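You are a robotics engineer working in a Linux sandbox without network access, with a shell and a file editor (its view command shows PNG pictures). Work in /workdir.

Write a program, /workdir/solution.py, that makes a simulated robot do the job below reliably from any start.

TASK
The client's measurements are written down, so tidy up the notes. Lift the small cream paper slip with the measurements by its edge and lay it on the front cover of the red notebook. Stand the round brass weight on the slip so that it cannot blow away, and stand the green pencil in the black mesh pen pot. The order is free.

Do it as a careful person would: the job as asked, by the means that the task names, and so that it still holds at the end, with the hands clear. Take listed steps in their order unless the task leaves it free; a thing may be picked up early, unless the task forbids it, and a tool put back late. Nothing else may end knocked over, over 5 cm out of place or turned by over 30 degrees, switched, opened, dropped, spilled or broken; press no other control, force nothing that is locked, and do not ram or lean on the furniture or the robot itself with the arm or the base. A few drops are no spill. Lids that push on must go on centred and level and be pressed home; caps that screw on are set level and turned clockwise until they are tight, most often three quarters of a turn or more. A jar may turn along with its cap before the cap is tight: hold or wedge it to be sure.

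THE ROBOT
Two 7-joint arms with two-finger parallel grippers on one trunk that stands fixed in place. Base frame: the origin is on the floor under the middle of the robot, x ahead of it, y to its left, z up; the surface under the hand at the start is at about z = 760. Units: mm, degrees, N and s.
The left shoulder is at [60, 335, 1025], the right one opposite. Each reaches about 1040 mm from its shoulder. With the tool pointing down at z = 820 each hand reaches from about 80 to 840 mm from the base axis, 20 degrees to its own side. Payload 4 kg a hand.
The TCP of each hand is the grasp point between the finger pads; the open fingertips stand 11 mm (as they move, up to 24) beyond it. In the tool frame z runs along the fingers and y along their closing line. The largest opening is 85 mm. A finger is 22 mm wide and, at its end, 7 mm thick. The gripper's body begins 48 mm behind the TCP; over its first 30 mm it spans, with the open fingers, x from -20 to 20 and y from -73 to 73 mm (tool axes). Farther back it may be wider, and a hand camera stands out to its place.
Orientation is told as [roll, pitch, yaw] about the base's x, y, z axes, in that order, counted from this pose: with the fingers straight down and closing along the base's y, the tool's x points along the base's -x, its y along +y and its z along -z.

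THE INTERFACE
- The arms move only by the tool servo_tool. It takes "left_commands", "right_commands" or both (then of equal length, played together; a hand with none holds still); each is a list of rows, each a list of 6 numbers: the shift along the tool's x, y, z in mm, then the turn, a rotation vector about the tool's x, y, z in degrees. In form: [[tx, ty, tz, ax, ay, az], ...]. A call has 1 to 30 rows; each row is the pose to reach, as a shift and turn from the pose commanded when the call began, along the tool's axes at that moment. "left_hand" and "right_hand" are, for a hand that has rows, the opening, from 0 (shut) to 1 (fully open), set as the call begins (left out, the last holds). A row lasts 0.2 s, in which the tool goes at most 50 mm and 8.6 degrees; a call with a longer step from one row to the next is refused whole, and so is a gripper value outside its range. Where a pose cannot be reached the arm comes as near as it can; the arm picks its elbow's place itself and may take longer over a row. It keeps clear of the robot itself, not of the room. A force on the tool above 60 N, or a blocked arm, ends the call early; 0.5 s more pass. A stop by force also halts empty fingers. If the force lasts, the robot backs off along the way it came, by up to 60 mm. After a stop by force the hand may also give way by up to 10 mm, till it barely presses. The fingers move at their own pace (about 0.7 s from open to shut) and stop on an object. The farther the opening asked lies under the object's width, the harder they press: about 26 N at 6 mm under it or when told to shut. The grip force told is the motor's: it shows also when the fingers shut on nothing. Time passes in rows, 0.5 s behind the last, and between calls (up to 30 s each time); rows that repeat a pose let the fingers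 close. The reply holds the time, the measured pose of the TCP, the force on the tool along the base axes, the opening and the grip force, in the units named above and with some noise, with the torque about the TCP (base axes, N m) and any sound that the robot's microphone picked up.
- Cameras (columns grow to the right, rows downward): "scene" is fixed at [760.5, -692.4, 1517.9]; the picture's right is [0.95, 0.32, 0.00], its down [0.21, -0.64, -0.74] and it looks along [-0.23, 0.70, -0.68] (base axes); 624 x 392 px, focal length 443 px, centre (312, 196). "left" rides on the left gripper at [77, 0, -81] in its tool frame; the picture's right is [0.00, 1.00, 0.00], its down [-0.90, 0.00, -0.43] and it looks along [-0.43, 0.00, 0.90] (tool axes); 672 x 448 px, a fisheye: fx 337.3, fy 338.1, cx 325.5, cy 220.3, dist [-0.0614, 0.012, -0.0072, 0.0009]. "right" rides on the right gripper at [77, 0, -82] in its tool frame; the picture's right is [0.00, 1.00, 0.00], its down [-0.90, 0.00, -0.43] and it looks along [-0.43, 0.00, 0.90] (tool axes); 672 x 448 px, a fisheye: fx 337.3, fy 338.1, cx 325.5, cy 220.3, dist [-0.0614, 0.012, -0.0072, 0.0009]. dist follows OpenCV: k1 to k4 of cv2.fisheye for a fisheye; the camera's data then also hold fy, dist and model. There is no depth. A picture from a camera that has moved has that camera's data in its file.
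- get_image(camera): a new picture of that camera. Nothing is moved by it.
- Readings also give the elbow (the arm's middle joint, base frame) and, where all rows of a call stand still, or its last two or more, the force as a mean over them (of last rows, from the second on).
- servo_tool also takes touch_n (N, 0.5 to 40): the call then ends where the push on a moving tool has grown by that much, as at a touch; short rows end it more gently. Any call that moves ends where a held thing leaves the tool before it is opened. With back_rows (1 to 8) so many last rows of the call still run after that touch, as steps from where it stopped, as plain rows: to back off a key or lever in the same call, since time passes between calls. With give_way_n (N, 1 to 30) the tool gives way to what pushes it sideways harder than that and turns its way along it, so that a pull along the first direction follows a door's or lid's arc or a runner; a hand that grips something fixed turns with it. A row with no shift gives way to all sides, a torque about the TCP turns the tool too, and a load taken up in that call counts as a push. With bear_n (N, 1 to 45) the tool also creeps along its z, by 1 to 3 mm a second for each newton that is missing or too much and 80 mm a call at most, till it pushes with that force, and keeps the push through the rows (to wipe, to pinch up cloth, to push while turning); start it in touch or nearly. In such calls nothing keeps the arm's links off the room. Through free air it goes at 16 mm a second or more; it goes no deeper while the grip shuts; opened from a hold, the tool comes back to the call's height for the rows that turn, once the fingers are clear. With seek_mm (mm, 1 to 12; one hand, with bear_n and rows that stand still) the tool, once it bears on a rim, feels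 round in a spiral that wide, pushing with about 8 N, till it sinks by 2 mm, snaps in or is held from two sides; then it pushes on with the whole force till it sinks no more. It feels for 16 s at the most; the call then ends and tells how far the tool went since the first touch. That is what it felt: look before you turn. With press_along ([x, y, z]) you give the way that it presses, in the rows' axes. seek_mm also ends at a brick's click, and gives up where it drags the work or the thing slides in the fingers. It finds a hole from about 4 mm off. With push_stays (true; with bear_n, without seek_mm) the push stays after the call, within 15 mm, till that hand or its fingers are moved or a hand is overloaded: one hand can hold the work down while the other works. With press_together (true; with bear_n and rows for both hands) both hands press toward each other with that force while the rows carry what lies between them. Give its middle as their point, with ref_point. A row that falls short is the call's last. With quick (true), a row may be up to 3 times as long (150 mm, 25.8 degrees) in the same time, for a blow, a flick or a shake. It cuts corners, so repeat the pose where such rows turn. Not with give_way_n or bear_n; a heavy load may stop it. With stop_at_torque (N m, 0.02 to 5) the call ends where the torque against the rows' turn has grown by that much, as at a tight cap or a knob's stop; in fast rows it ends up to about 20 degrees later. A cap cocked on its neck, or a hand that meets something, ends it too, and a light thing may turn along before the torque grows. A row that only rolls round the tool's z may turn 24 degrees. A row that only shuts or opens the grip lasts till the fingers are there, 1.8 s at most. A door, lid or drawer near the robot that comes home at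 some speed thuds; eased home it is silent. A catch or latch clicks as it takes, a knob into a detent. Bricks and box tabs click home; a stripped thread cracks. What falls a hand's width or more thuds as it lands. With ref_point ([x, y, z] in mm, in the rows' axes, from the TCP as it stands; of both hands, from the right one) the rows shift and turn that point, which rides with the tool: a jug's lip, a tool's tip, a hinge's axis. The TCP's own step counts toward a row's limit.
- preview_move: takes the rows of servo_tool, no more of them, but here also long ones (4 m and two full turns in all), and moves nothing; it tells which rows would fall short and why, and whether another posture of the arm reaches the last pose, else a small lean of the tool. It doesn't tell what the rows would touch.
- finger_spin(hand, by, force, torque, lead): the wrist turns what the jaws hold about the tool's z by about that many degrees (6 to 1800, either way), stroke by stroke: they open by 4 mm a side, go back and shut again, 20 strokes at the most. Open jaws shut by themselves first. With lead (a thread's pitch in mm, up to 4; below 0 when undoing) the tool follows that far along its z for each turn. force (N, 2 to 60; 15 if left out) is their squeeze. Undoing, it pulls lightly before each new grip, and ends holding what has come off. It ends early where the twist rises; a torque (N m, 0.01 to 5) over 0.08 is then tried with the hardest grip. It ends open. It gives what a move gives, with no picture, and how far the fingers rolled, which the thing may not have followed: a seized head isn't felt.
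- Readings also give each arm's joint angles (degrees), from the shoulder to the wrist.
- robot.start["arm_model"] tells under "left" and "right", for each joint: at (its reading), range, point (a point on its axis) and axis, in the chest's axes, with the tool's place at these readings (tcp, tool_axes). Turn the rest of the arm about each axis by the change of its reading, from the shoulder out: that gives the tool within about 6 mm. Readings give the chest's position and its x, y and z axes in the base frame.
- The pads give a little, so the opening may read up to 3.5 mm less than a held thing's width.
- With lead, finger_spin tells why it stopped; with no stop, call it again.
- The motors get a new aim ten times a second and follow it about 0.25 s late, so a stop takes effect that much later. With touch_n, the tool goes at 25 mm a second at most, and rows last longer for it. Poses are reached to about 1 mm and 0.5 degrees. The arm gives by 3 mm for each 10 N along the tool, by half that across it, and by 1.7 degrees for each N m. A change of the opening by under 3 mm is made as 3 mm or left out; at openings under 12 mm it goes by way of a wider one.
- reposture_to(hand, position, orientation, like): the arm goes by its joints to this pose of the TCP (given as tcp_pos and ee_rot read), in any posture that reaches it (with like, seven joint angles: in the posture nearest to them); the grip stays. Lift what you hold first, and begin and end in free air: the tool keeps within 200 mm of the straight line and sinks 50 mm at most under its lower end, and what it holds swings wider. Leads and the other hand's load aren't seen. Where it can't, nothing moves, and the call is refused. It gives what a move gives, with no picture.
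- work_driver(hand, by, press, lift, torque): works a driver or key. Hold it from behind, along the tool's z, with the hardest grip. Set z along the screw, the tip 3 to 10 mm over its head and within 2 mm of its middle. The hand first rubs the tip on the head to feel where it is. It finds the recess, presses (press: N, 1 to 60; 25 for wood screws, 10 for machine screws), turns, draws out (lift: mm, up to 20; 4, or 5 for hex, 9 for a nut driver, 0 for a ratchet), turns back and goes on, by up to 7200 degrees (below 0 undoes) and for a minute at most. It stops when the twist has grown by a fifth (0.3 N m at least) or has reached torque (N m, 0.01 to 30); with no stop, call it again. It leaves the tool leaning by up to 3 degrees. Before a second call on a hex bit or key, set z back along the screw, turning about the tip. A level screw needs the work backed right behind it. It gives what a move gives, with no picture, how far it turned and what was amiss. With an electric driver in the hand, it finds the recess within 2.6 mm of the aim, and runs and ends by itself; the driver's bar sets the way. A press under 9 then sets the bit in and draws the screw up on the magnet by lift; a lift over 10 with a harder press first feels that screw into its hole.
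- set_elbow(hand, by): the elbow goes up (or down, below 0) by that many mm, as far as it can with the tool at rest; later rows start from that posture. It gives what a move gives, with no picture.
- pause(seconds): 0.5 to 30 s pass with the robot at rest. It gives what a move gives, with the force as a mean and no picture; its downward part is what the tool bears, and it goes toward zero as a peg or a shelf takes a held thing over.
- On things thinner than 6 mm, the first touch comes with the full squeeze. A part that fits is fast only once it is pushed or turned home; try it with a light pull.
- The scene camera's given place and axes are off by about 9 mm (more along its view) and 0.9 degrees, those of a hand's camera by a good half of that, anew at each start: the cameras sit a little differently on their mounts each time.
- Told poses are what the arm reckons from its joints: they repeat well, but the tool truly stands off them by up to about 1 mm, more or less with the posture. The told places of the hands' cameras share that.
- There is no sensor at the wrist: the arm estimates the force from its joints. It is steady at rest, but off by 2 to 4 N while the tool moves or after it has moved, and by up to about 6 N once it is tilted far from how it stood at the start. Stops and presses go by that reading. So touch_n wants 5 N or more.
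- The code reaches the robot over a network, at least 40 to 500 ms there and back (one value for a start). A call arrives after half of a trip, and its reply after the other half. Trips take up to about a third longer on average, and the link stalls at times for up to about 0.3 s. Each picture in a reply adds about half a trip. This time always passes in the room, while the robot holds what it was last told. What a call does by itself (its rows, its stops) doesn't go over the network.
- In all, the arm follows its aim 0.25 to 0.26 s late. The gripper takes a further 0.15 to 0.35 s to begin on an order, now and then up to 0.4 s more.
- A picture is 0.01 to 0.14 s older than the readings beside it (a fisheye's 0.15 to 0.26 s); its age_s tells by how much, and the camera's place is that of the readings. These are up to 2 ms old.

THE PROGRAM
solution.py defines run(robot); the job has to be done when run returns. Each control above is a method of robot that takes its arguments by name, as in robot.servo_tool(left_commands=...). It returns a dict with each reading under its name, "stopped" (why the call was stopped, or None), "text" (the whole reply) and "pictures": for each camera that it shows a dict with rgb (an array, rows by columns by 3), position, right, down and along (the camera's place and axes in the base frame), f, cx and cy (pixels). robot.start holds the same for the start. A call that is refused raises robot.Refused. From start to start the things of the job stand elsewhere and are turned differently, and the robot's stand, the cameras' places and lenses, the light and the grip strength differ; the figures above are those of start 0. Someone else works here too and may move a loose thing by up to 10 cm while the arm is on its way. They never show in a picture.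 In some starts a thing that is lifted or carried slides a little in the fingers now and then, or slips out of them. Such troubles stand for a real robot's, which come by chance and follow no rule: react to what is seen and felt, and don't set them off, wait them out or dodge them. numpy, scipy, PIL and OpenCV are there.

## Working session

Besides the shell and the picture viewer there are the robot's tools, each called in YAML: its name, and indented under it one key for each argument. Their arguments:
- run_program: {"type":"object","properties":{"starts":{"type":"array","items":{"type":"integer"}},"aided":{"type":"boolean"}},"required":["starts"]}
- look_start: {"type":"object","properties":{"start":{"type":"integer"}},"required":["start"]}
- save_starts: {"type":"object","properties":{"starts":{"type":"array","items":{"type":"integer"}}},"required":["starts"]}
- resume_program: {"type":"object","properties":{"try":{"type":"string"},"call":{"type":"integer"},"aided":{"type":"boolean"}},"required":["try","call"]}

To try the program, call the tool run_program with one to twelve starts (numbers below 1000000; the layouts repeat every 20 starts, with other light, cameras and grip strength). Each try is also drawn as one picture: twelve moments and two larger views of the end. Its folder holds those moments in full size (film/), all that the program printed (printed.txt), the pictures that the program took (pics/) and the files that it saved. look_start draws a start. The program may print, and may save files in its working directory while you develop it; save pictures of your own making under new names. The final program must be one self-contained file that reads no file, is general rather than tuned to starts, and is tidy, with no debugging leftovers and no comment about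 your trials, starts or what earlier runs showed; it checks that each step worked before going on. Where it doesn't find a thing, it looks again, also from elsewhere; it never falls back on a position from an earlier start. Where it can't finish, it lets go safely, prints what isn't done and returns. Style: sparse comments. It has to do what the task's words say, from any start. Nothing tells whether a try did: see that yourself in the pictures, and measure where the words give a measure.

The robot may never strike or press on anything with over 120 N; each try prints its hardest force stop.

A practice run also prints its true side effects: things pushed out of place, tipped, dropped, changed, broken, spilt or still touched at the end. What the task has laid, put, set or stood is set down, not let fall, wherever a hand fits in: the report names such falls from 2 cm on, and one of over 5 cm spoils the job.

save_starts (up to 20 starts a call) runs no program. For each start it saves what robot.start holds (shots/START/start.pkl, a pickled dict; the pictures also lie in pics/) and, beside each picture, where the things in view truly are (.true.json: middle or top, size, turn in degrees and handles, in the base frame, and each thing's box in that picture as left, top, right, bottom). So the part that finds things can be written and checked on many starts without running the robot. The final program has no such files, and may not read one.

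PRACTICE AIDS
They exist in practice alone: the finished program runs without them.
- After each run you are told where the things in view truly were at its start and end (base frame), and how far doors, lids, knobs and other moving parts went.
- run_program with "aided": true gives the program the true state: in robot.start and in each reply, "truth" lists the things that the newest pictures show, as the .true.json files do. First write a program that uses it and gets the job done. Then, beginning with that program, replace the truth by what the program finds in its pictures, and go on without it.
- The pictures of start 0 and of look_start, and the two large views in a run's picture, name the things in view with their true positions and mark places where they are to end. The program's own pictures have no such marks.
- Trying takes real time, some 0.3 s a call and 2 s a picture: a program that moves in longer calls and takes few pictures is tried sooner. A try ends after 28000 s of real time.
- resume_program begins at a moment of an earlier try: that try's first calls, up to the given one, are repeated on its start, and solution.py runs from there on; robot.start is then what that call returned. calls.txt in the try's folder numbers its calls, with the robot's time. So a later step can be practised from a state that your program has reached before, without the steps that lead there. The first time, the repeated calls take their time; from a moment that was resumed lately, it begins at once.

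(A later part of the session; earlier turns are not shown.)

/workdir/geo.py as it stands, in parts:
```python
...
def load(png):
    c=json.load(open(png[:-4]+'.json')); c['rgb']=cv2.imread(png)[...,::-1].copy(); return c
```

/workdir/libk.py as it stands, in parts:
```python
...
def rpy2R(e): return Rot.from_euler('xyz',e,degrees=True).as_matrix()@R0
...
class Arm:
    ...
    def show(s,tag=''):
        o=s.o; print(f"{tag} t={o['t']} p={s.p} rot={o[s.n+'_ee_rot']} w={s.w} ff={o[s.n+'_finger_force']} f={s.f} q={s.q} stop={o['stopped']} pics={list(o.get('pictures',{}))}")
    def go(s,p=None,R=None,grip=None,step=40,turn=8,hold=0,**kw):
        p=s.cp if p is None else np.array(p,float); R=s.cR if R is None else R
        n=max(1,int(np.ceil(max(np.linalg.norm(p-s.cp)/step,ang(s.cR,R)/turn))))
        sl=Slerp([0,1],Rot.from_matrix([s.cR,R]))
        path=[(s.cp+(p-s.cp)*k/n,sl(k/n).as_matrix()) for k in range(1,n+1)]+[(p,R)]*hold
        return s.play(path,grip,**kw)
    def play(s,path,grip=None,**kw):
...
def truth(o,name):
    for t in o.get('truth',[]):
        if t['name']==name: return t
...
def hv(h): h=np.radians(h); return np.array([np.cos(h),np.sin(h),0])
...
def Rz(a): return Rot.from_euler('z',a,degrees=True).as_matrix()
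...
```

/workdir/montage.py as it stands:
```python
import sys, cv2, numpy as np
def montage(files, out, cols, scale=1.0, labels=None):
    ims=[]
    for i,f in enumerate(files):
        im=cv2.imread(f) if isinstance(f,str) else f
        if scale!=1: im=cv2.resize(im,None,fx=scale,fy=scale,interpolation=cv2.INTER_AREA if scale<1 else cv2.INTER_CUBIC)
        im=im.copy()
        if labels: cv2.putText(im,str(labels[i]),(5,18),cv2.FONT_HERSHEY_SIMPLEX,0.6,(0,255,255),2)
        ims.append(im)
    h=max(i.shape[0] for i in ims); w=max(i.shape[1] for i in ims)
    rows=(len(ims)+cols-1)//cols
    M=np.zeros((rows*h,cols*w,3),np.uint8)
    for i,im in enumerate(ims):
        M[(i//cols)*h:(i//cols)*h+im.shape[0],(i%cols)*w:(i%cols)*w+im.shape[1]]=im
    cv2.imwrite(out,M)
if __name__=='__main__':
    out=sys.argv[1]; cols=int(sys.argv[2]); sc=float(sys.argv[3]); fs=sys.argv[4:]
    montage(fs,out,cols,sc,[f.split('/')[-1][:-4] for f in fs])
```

View /workdir/tmp/m.png

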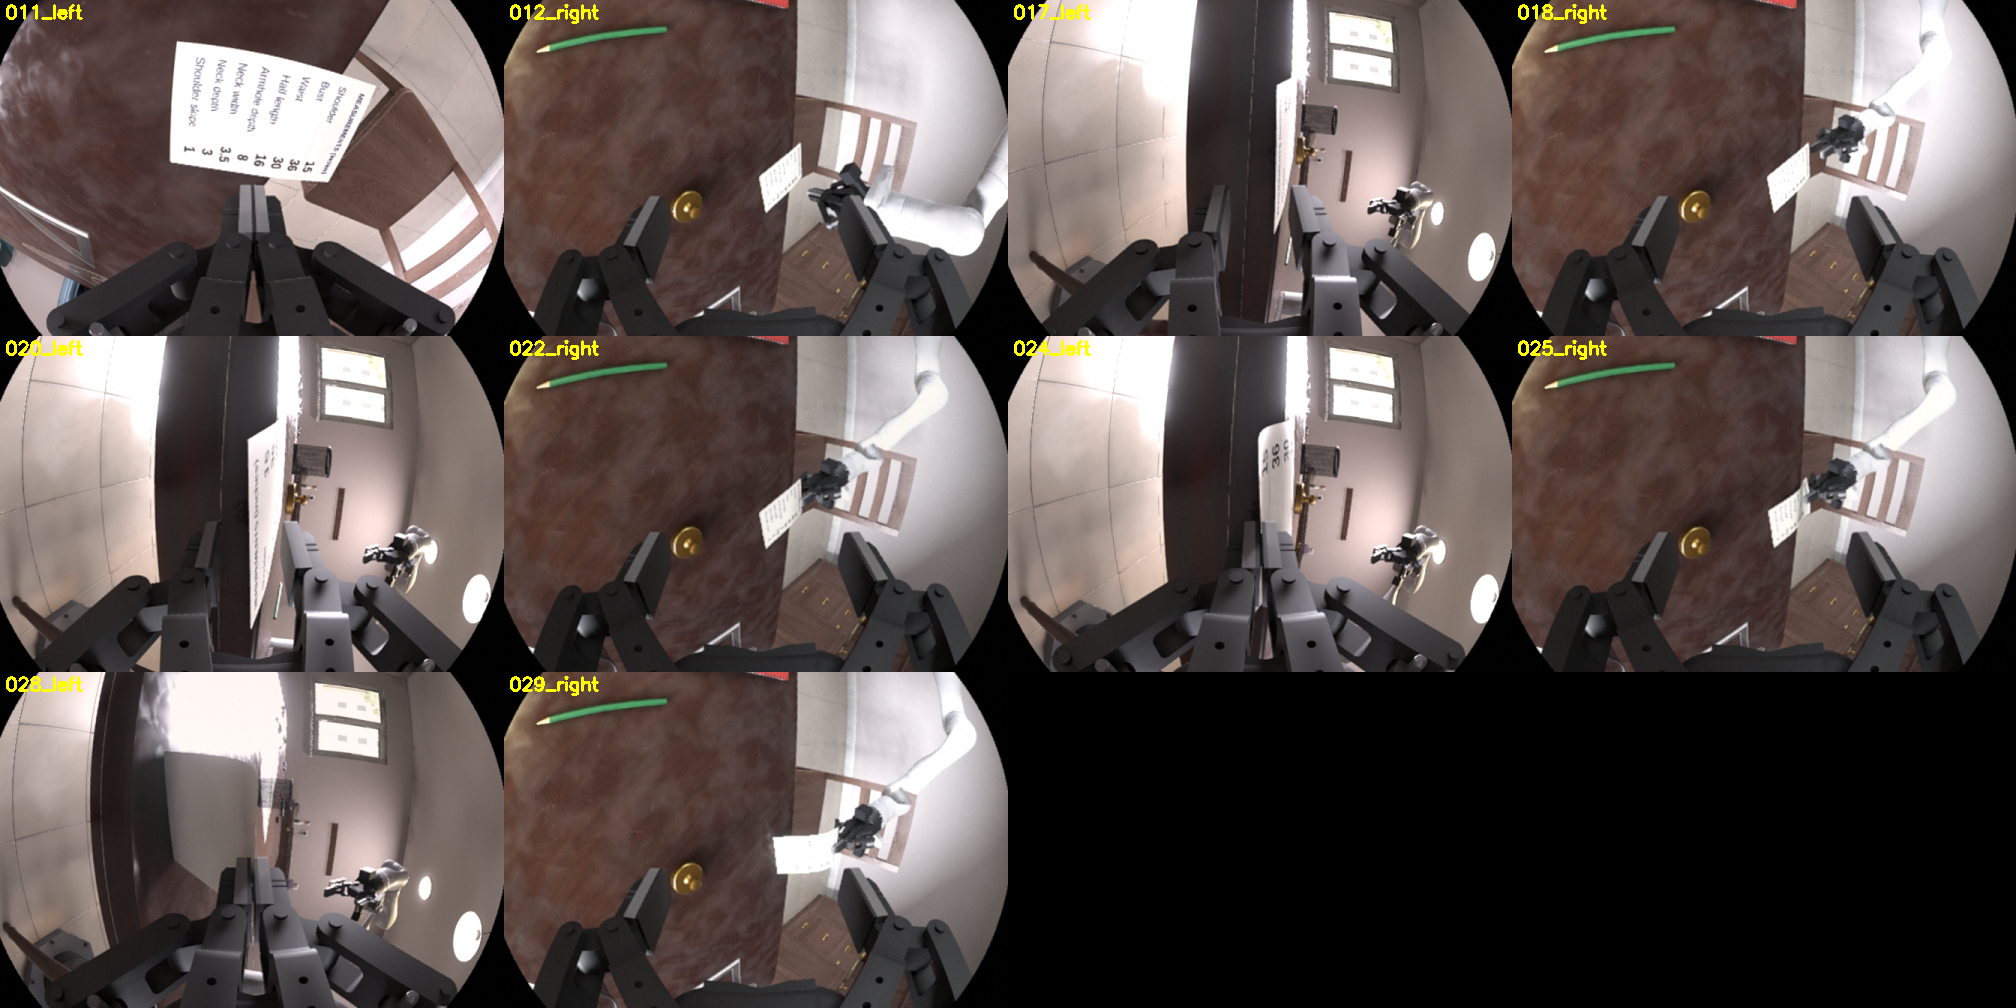

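View /workdir/tmp/m2.png

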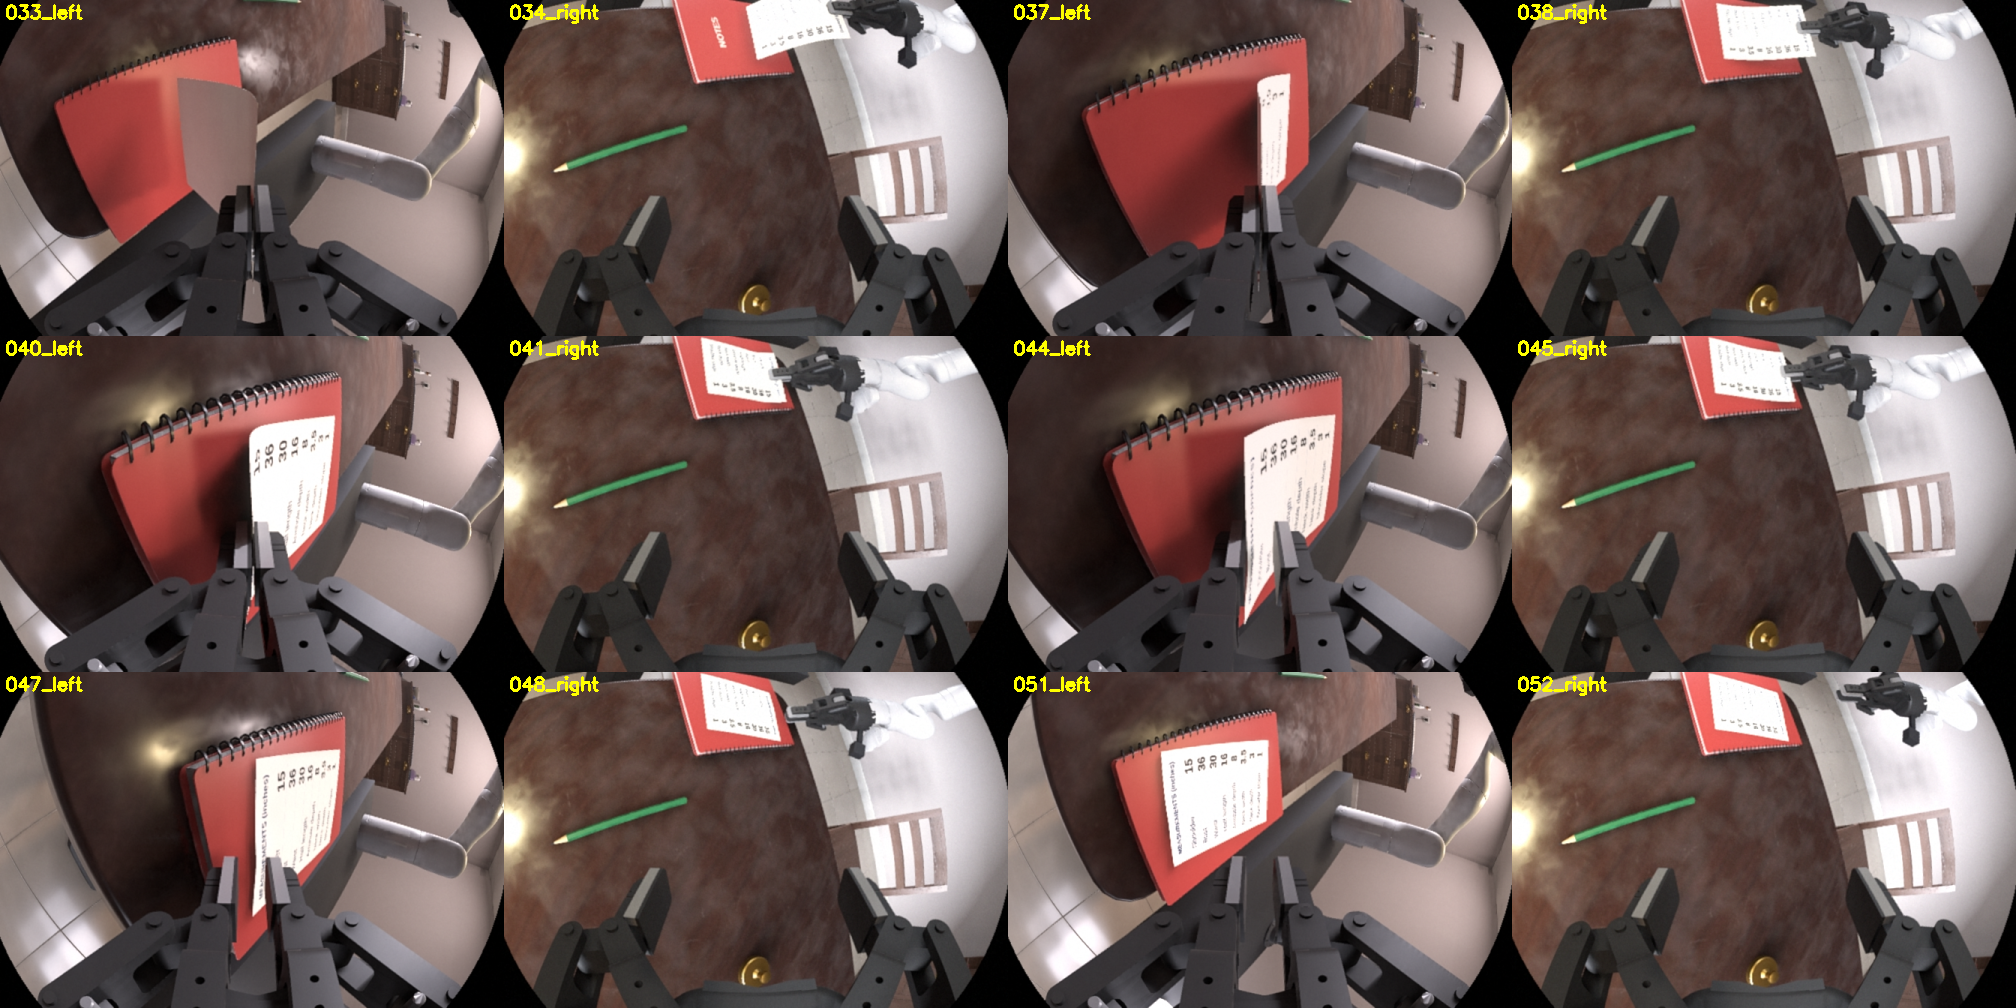

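```bash
cd /workdir; cat > e4.py <<'E'
def spose(robot):
    t=truth(robot.get_image(camera='scene'),'measurement slip'); k=np.array(t['own_corners'])
    d=k[0]+k[1]-k[2]-k[3]
    return k.mean(0),np.degrees(np.arctan2(d[1],d[0])),t['top_z'],t['lies_open']
def run(robot):
    L=Arm(robot,'left')
    down=np.array([0,0,-1.])
    first=True
    for yaw,tilt,F,turn,sh,n in [(0,0,6,0,[-90,-20,0],15),(0,0,6,40,[0,0,0],15),(40,0,10,-40,[0,0,0],15),(0,15,6,40,[0,0,0],15),(40,15,10,-40,[0,0,0],15),(90,15,6,40,[0,0,0],15),(130,15,10,-40,[0,0,0],15),(0,0,6,60,[0,0,0],28),(60,0,6,-60,[30,30,0],28)]:
        c,h,top,op=spose(robot); print(c,round(h,1),top,op)
        R=rpy2R([0,0,yaw]); R=Rot.from_rotvec(hv(-20+(yaw%90)-90)*np.radians(tilt)*1).as_matrix()@R if tilt else R
        if tilt: R=Rot.from_rotvec(hv(yaw%90-90)*np.radians(tilt)).as_matrix()@rpy2R([0,0,yaw])
        tip=c+([-25,0,0] if first else 0); first=False
        L.go(tip-R[:,2]*24+[0,0,20],R,grip=0,hold=1)
        L.go(L.cp-[0,0,30],step=3,touch_n=5); L.show('touch')
        path=[]
        for u in np.linspace(0,1,n+1)[1:]:
            Q=Rz(turn*u); path.append((c+np.array(sh)*u+Q@(L.cp-c),Q@L.cR))
        L.play(path,bear_n=F,press_along=[float(v) for v in L.cR.T@down]); L.show(f'twist {yaw} {tilt} {F} {turn}')
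        L.go(L.cp+[0,0,25],step=10)
    c,h,top,op=spose(robot); print(c,round(h,1),top,op)
    L.go(L.cp+[0,0,100],rpy2R([0,0,0]),grip=1,hold=2); robot.get_image(camera='left')
E
cat libk.py e4.py > solution.py
```

```text
(no output)
```

run_program:
  starts: [0]
  aided: true

```text
start 0: the program ran to its end; ended at 95 s after 48 calls; force stops 0; side effects: none; picture: runs/007_start0/film.png
truly, at the start (base frame, mm): measurement slip middle [750.0, 140.0, 760.0], its own corners [[685.0, 76.0, 760.0], [789.0, 58.0, 760.0], [815.0, 204.0, 760.0], [711.0, 222.0, 760.0]], 100% lying open; notebook middle [324.0, 103.0, 766.0], turned 180.0 degrees; pattern weight middle [711.0, -27.0, 777.0], turned -44.0 degrees; pencil middle [450.0, -121.0, 763.0], turned -90.0 degrees; pen pot middle [773.0, -263.0, 809.0], turned 95.0 degrees
truly, at the end (base frame, mm): measurement slip middle [688.0, 155.0, 760.0], its own corners [[629.0, 86.0, 760.0], [733.0, 77.0, 760.0], [747.0, 224.0, 760.0], [643.0, 234.0, 760.0]], 100% lying open; notebook middle [324.0, 103.0, 766.0], turned 180.0 degrees; pattern weight middle [711.0, -27.0, 777.0], turned -44.0 degrees; pencil middle [450.0, -121.0, 763.0], turned -90.0 degrees; pen pot middle [773.0, -263.0, 809.0], turned 95.0 degrees; set square middle [1092.0, -45.0, 761.0], turned -90.0 degrees
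 -14.9, 40.2] w=0.0 ff=21.0 f=[-1.5  0.5  1.4] q=[ 20.5  55.4 -12.   70.8  30.4  52.7  94.6] stop=stopped in row 8 (left hand): the force on the tool changed by as much as was asked; the commanded pose now lies on the row's line, as far along as the tool got pics=[]
twist 40 15 10 -40 t=46.1 p=[654.6 117.1 786.2] rot=[0.0, -15.2, 0.2] w=0.0 ff=21.4 f=[-1.7 -2.9  9.2] q=[  9.2  53.  -24.3  81.3  40.2  40.5 128.4] stop=None pics=[]
[658. 122. 760.] -95.8 760.0 1.0
touch t=53.5 p=[652.1 121.6 784.7] rot=[-15.2, 0.1, 89.8] w=0.0 ff=21.0 f=[-2.2  0.5  0.9] q=[19.5 49.9 -4.4 83.  15.9 34.  56.1] stop=stopped in row 8 (left hand): the force on the tool changed by as much as was asked; the commanded pose now lies on the row's line, as far along as the tool got pics=[]
twist 90 15 6 40 t=57.2 p=[654.5 118.2 784.6] rot=[-15.6, 0.4, 129.9] w=0.0 ff=21.3 f=[-1.7  2.5  6.4] q=[31.9 54.1 11.  73.3  7.1 46.5 19.5] stop=None pics=[]
[658.   122.75 760.  ] -55.9 760.0 1.0
touch t=62.1 p=[652.2 118.4 784.8] rot=[-14.6, -0.1, 129.7] w=0.0 ff=21.3 f=[-1.3  1.1  2.4] q=[31.2 54.2 10.2 72.8  6.9 47.6 20.2] stop=stopped in row 7 (left hand): the force on the tool changed by as much as was asked; the commanded pose now lies on the row's line, as far along as the tool got pics=[]
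twist 130 15 10 -40 t=65.8 p=[653.4 121.  784.5] rot=[-15.2, 0.0, 89.9] w=0.0 ff=21.3 f=[-0.7 -1.8  9.7] q=[19.3 50.1 -4.9 82.6 16.8 34.4 55.3] stop=None pics=[]
[658.25 123.5  760.  ] -95.6 760.0 1.0
touch t=73.3 p=[658.4 123.3 784.3] rot=[0.0, 0.3, -0.1] w=0.0 ff=20.6 f=[-1.4  1.2  1.5] q=[  5.5  63.  -33.4  59.2  32.2  66.2 143.5] stop=stopped in row 9 (left hand): the force on the tool changed by as much as was asked; the commanded pose now lies on the row's line, as far along as the tool got pics=[]
twist 0 0 6 60 t=79.7 p=[659.6 124.  784.6] rot=[-0.5, 0.3, 59.8] w=0.0 ff=20.5 f=[-2.1  0.8  7.4] q=[  9.9  60.1 -20.8  60.5  20.   62.1  90.1] stop=None pics=[]
[658.75 124.   760.  ] -36.1 760.0 1.0
touch t=84.9 p=[659.2 123.9 784.6] rot=[0.2, 0.0, 60.3] w=0.0 ff=20.0 f=[-1.6  0.9  1.3] q=[ 10.3  60.4 -20.5  59.7  20.   63.2  89.6] stop=stopped in row 8 (left hand): the force on the tool changed by as much as was asked; the commanded pose now lies on the row's line, as far along as the tool got pics=[]
twist 60 0 6 -60 t=91.2 p=[689.5 152.4 784.5] rot=[0.3, -0.1, 0.0] w=0.0 ff=20.7 f=[-3.  -0.5  5.6] q=[  4.   65.4 -32.7  52.9  32.1  69.1 148.4] stop=None pics=[]
[688.   155.25 760.  ] -95.4 760.0 1.0
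```

```bash
cd /workdir; cut -c1-150 runs/007_start0/printed.txt
```

```text
[750. 140. 760.] -100.1 760.0 1.0
touch t=6.2 p=[724.8 139.6 784.5] rot=[0.1, 0.1, 0.0] w=0.0 ff=20.7 f=[-2.1  0.9  0.9] q=[  9.9  70.  -22.7  37.3  22.   75.5 156.2] stop=stopped in r
twist 0 0 6 0 t=10.0 p=[636.5 120.6 784.5] rot=[0.1, -0.2, 0.0] w=0.0 ff=21.3 f=[0.8 1.5 5.5] q=[  9.4  58.1 -23.   66.2  22.8  59.8 146. ] stop=None 
[659.5 121.  760. ] -100.1 760.0 1.0
touch t=15.3 p=[660.1 121.  784.5] rot=[0.1, 0.1, 0.0] w=0.0 ff=21.0 f=[-2.2  1.3  1.1] q=[  9.5  61.1 -23.4  59.   22.8  64.1 148.3] stop=stopped in 
twist 0 0 6 40 t=19.1 p=[660.8 121.1 784.5] rot=[-0.5, 0.0, 40.0] w=0.0 ff=21.0 f=[-1.3  2.4  6.9] q=[ 12.6  59.6 -15.1  59.9  14.6  61.8 112.8] stop=
[658.75 121.   760.  ] -60.1 760.0 1.0
touch t=24.4 p=[659.3 120.9 784.5] rot=[0.2, -0.1, 39.9] w=0.0 ff=20.8 f=[-1.3  0.8  1.5] q=[ 12.9  59.8 -15.1  59.4  14.9  62.7 112.5] stop=stopped i
twist 40 0 10 -40 t=28.1 p=[660.6 118.6 784.5] rot=[0.0, -0.4, 0.2] w=0.0 ff=21.5 f=[-0.7 -0.4  9.6] q=[  9.3  61.2 -24.2  59.3  23.8  63.5 147.2] sto
[658.75 120.75 760.  ] -99.6 760.0 1.0
touch t=33.5 p=[653.2 120.2 786.5] rot=[0.0, -15.1, -0.1] w=0.0 ff=21.3 f=[-2.   0.5  1.4] q=[  9.1  52.6 -23.9  81.8  39.6  40.  129.2] stop=stopped 
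twist 0 15 6 40 t=37.2 p=[655.1 117.2 786.4] rot=[-0.5, -15.3, 40.0] w=0.0 ff=21.0 f=[-1.7  1.3  6.1] q=[ 20.4  54.8 -11.7  72.3  30.8  50.8  94.3] st
[658.75 120.5  760.  ] -60.7 760.0 1.0
touch t=42.4 p=[654.8 116.  786.4] rot=[0.3, -14.9, 40.2] w=0.0 ff=21.0 f=[-1.5  0.5  1.4] q=[ 20.5  55.4 -12.   70.8  30.4  52.7  94.6] stop=stopped 
twist 40 15 10 -40 t=46.1 p=[654.6 117.1 786.2] rot=[0.0, -15.2, 0.2] w=0.0 ff=21.4 f=[-1.7 -2.9  9.2] q=[  9.2  53.  -24.3  81.3  40.2  40.5 128.4] s
[658. 122. 760.] -95.8 760.0 1.0
touch t=53.5 p=[652.1 121.6 784.7] rot=[-15.2, 0.1, 89.8] w=0.0 ff=21.0 f=[-2.2  0.5  0.9] q=[19.5 49.9 -4.4 83.  15.9 34.  56.1] stop=stopped in row 
twist 90 15 6 40 t=57.2 p=[654.5 118.2 784.6] rot=[-15.6, 0.4, 129.9] w=0.0 ff=21.3 f=[-1.7  2.5  6.4] q=[31.9 54.1 11.  73.3  7.1 46.5 19.5] stop=Non
[658.   122.75 760.  ] -55.9 760.0 1.0
touch t=62.1 p=[652.2 118.4 784.8] rot=[-14.6, -0.1, 129.7] w=0.0 ff=21.3 f=[-1.3  1.1  2.4] q=[31.2 54.2 10.2 72.8  6.9 47.6 20.2] stop=stopped in ro
twist 130 15 10 -40 t=65.8 p=[653.4 121.  784.5] rot=[-15.2, 0.0, 89.9] w=0.0 ff=21.3 f=[-0.7 -1.8  9.7] q=[19.3 50.1 -4.9 82.6 16.8 34.4 55.3] stop=N
[658.25 123.5  760.  ] -95.6 760.0 1.0
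touch t=73.3 p=[658.4 123.3 784.3] rot=[0.0, 0.3, -0.1] w=0.0 ff=20.6 f=[-1.4  1.2  1.5] q=[  5.5  63.  -33.4  59.2  32.2  66.2 143.5] stop=stopped in
twist 0 0 6 60 t=79.7 p=[659.6 124.  784.6] rot=[-0.5, 0.3, 59.8] w=0.0 ff=20.5 f=[-2.1  0.8  7.4] q=[  9.9  60.1 -20.8  60.5  20.   62.1  90.1] stop=
[658.75 124.   760.  ] -36.1 760.0 1.0
touch t=84.9 p=[659.2 123.9 784.6] rot=[0.2, 0.0, 60.3] w=0.0 ff=20.0 f=[-1.6  0.9  1.3] q=[ 10.3  60.4 -20.5  59.7  20.   63.2  89.6] stop=stopped in
twist 60 0 6 -60 t=91.2 p=[689.5 152.4 784.5] rot=[0.3, -0.1, 0.0] w=0.0 ff=20.7 f=[-3.  -0.5  5.6] q=[  4.   65.4 -32.7  52.9  32.1  69.1 148.4] stop
[688.   155.25 760.  ] -95.4 760.0 1.0
```

save_starts:
  starts: [20,21,22,23,24,25,26,27,28,29,30,31,32,33,34,35,36,37,38,39]

```text
shots/20: start.pkl, pics/000_scene.true.json, pics/000_right.true.json, pics/000_left.true.json
shots/21: start.pkl, pics/000_scene.true.json, pics/000_right.true.json, pics/000_left.true.json
shots/22: start.pkl, pics/000_scene.true.json, pics/000_right.true.json, pics/000_left.true.json
shots/23: start.pkl, pics/000_scene.true.json, pics/000_right.true.json, pics/000_left.true.json
shots/24: start.pkl, pics/000_scene.true.json, pics/000_right.true.json, pics/000_left.true.json
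shots/25: start.pkl, pics/000_scene.true.json, pics/000_right.true.json, pics/000_left.true.json
shots/26: start.pkl, pics/000_scene.true.json, pics/000_right.true.json, pics/000_left.true.json
shots/27: start.pkl, pics/000_scene.true.json, pics/000_right.true.json, pics/000_left.true.json
shots/28: start.pkl, pics/000_scene.true.json, pics/000_right.true.json, pics/000_left.true.json
shots/29: start.pkl, pics/000_scene.true.json, pics/000_right.true.json, pics/000_left.true.json
shots/30: start.pkl, pics/000_scene.true.json, pics/000_right.true.json, pics/000_left.true.json
shots/31: start.pkl, pics/000_scene.true.json, pics/000_right.true.json, pics/000_left.true.json
shots/32: start.pkl, pics/000_scene.true.json, pics/000_right.true.json, pics/000_left.true.json
shots/33: start.pkl, pics/000_scene.true.json, pics/000_right.true.json, pics/000_left.true.json
shots/34: start.pkl, pics/000_scene.true.json, pics/000_right.true.json, pics/000_left.true.json
shots/35: start.pkl, pics/000_scene.true.json, pics/000_right.true.json, pics/000_left.true.json
shots/36: start.pkl, pics/000_scene.true.json, pics/000_right.true.json, pics/000_left.true.json
shots/37: start.pkl, pics/000_scene.true.json, pics/000_right.true.json, pics/000_left.true.json
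shots/38: start.pkl, pics/000_scene.true.json, pics/000_right.true.json, pics/000_left.true.json
shots/39: start.pkl, pics/000_scene.true.json, pics/000_right.true.json, pics/000_left.true.json
```

save_starts:
  starts: [40,41,42,43,44,45,46,47,48,49,50,51,52,53,54,55,56,57,58,59]

```text
shots/40: start.pkl, pics/000_scene.true.json, pics/000_right.true.json, pics/000_left.true.json
shots/41: start.pkl, pics/000_scene.true.json, pics/000_right.true.json, pics/000_left.true.json
shots/42: start.pkl, pics/000_scene.true.json, pics/000_right.true.json, pics/000_left.true.json
shots/43: start.pkl, pics/000_scene.true.json, pics/000_right.true.json, pics/000_left.true.json
shots/44: start.pkl, pics/000_scene.true.json, pics/000_right.true.json, pics/000_left.true.json
shots/45: start.pkl, pics/000_scene.true.json, pics/000_right.true.json, pics/000_left.true.json
shots/46: start.pkl, pics/000_scene.true.json, pics/000_right.true.json, pics/000_left.true.json
shots/47: start.pkl, pics/000_scene.true.json, pics/000_right.true.json, pics/000_left.true.json
shots/48: start.pkl, pics/000_scene.true.json, pics/000_right.true.json, pics/000_left.true.json
shots/49: start.pkl, pics/000_scene.true.json, pics/000_right.true.json, pics/000_left.true.json
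shots/50: start.pkl, pics/000_scene.true.json, pics/000_right.true.json, pics/000_left.true.json
shots/51: start.pkl, pics/000_scene.true.json, pics/000_right.true.json, pics/000_left.true.json
shots/52: start.pkl, pics/000_scene.true.json, pics/000_right.true.json, pics/000_left.true.json
shots/53: start.pkl, pics/000_scene.true.json, pics/000_right.true.json, pics/000_left.true.json
shots/54: start.pkl, pics/000_scene.true.json, pics/000_right.true.json, pics/000_left.true.json
shots/55: start.pkl, pics/000_scene.true.json, pics/000_right.true.json, pics/000_left.true.json
shots/56: start.pkl, pics/000_scene.true.json, pics/000_right.true.json, pics/000_left.true.json
shots/57: start.pkl, pics/000_scene.true.json, pics/000_right.true.json, pics/000_left.true.json
shots/58: start.pkl, pics/000_scene.true.json, pics/000_right.true.json, pics/000_left.true.json
shots/59: start.pkl, pics/000_scene.true.json, pics/000_right.true.json, pics/000_left.true.json
```

```bash
cd /workdir; python3 -c "
from montage import montage
montage([f'shots/{i}/pics/000_right.png' for i in range(20,50)],'tmp/m.png',6,0.5,list(range(20,50)))
import json,pickle,numpy as np
for i in range(0,60):
    T={}
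    for c in ['scene','left','right']:
        for t in json.load(open(f'shots/{i}/pics/000_{c}.true.json'))['things']: T.setdefault(t['name'],t)
    d=pickle.load(open(f'shots/{i}/start.pkl','rb')); p=d['pictures']
    if i%20<4: print(i,[t['centre'][:2] for t in T.values()],p['scene']['position'],p['scene']['f'],p['left']['f'],p['left']['cx'],p['left']['cy'],p['left']['rgb'].shape,p['left'].get('model'),np.round(p['left']['position']-np.array(d['left_tcp_pos']),1))
"
```

```text
0 [[750.0, 140.0], [324.0, 103.0], [711.0, -27.0], [450.0, -121.0], [773.0, -263.0]] [ 760.5 -692.4 1517.9] 442.7 337.3 325.5 220.3 (448, 672, 3) fisheye [-77.6  -0.8  80.7]
1 [[700.0, 90.0], [420.0, 89.0], [715.0, -78.0], [400.0, -171.0], [577.0, -317.0]] [ 936.7 -794.9 1797.9] 538.5 337.3 325.5 220.3 (448, 672, 3) fisheye [-77.6   0.1  80.9]
2 [[700.0, 140.0], [326.0, 158.0], [506.0, -111.0], [400.0, -121.0], [605.0, -202.0]] [ 907.2  431.2 1541.4] 402.2 337.3 325.5 220.3 (448, 672, 3) fisheye [-76.4   0.8  80.6]
3 [[750.0, 90.0], [569.0, 41.0], [721.0, -186.0], [450.0, -171.0], [606.0, -308.0]] [1136.7   51.6 1530.8] 403.0 337.3 325.5 220.3 (448, 672, 3) fisheye [-76.4   0.1  80.7]
20 [[750.0, 140.0], [324.0, 103.0], [711.0, -27.0], [450.0, -121.0], [773.0, -263.0]] [ 691.6  702.9 1399.6] 466.4 337.3 325.5 220.3 (448, 672, 3) fisheye [-77.4   1.   80.8]
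21 [[700.0, 90.0], [420.0, 89.0], [715.0, -78.0], [400.0, -171.0], [577.0, -317.0]] [ 875.9 -629.5 1456.7] 499.8 337.3 325.5 220.3 (448, 672, 3) fisheye [-76.1  -0.2  80.9]
22 [[700.0, 140.0], [326.0, 158.0], [506.0, -111.0], [400.0, -121.0], [605.0, -202.0]] [1294.2  136.7 1794.3] 538.5 337.3 325.5 220.3 (448, 672, 3) fisheye [-76.1  -0.5  80.5]
23 [[750.0, 90.0], [569.0, 41.0], [721.0, -186.0], [450.0, -171.0], [606.0, -308.0]] [1087.1  334.4 1423.4] 395.7 337.3 325.5 220.3 (448, 672, 3) fisheye [-76.1   0.5  81.5]
40 [[750.0, 140.0], [324.0, 103.0], [711.0, -27.0], [450.0, -121.0], [773.0, -263.0]] [1038.4  160.5 1621.2] 395.1 337.3 325.5 220.3 (448, 672, 3) fisheye [-77.6  -0.1  81. ]
41 [[700.0, 90.0], [420.0, 89.0], [715.0, -78.0], [400.0, -171.0], [577.0, -317.0]] [ 942.2 -475.9 1539.1] 469.8 337.3 325.5 220.3 (448, 672, 3) fisheye [-75.9  -0.3  80.9]
42 [[700.0, 140.0], [326.0, 158.0], [506.0, -111.0], [400.0, -121.0], [605.0, -202.0]] [ 753.1  410.4 1653.4] 407.1 337.3 325.5 220.3 (448, 672, 3) fisheye [-77.1  -0.9  81. ]
43 [[750.0, 90.0], [569.0, 41.0], [721.0, -186.0], [450.0, -171.0], [606.0, -308.0]] [ 469.5  519.2 1545.7] 412.7 337.3 325.5 220.3 (448, 672, 3) fisheye [-76.5   0.   80.7]
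```

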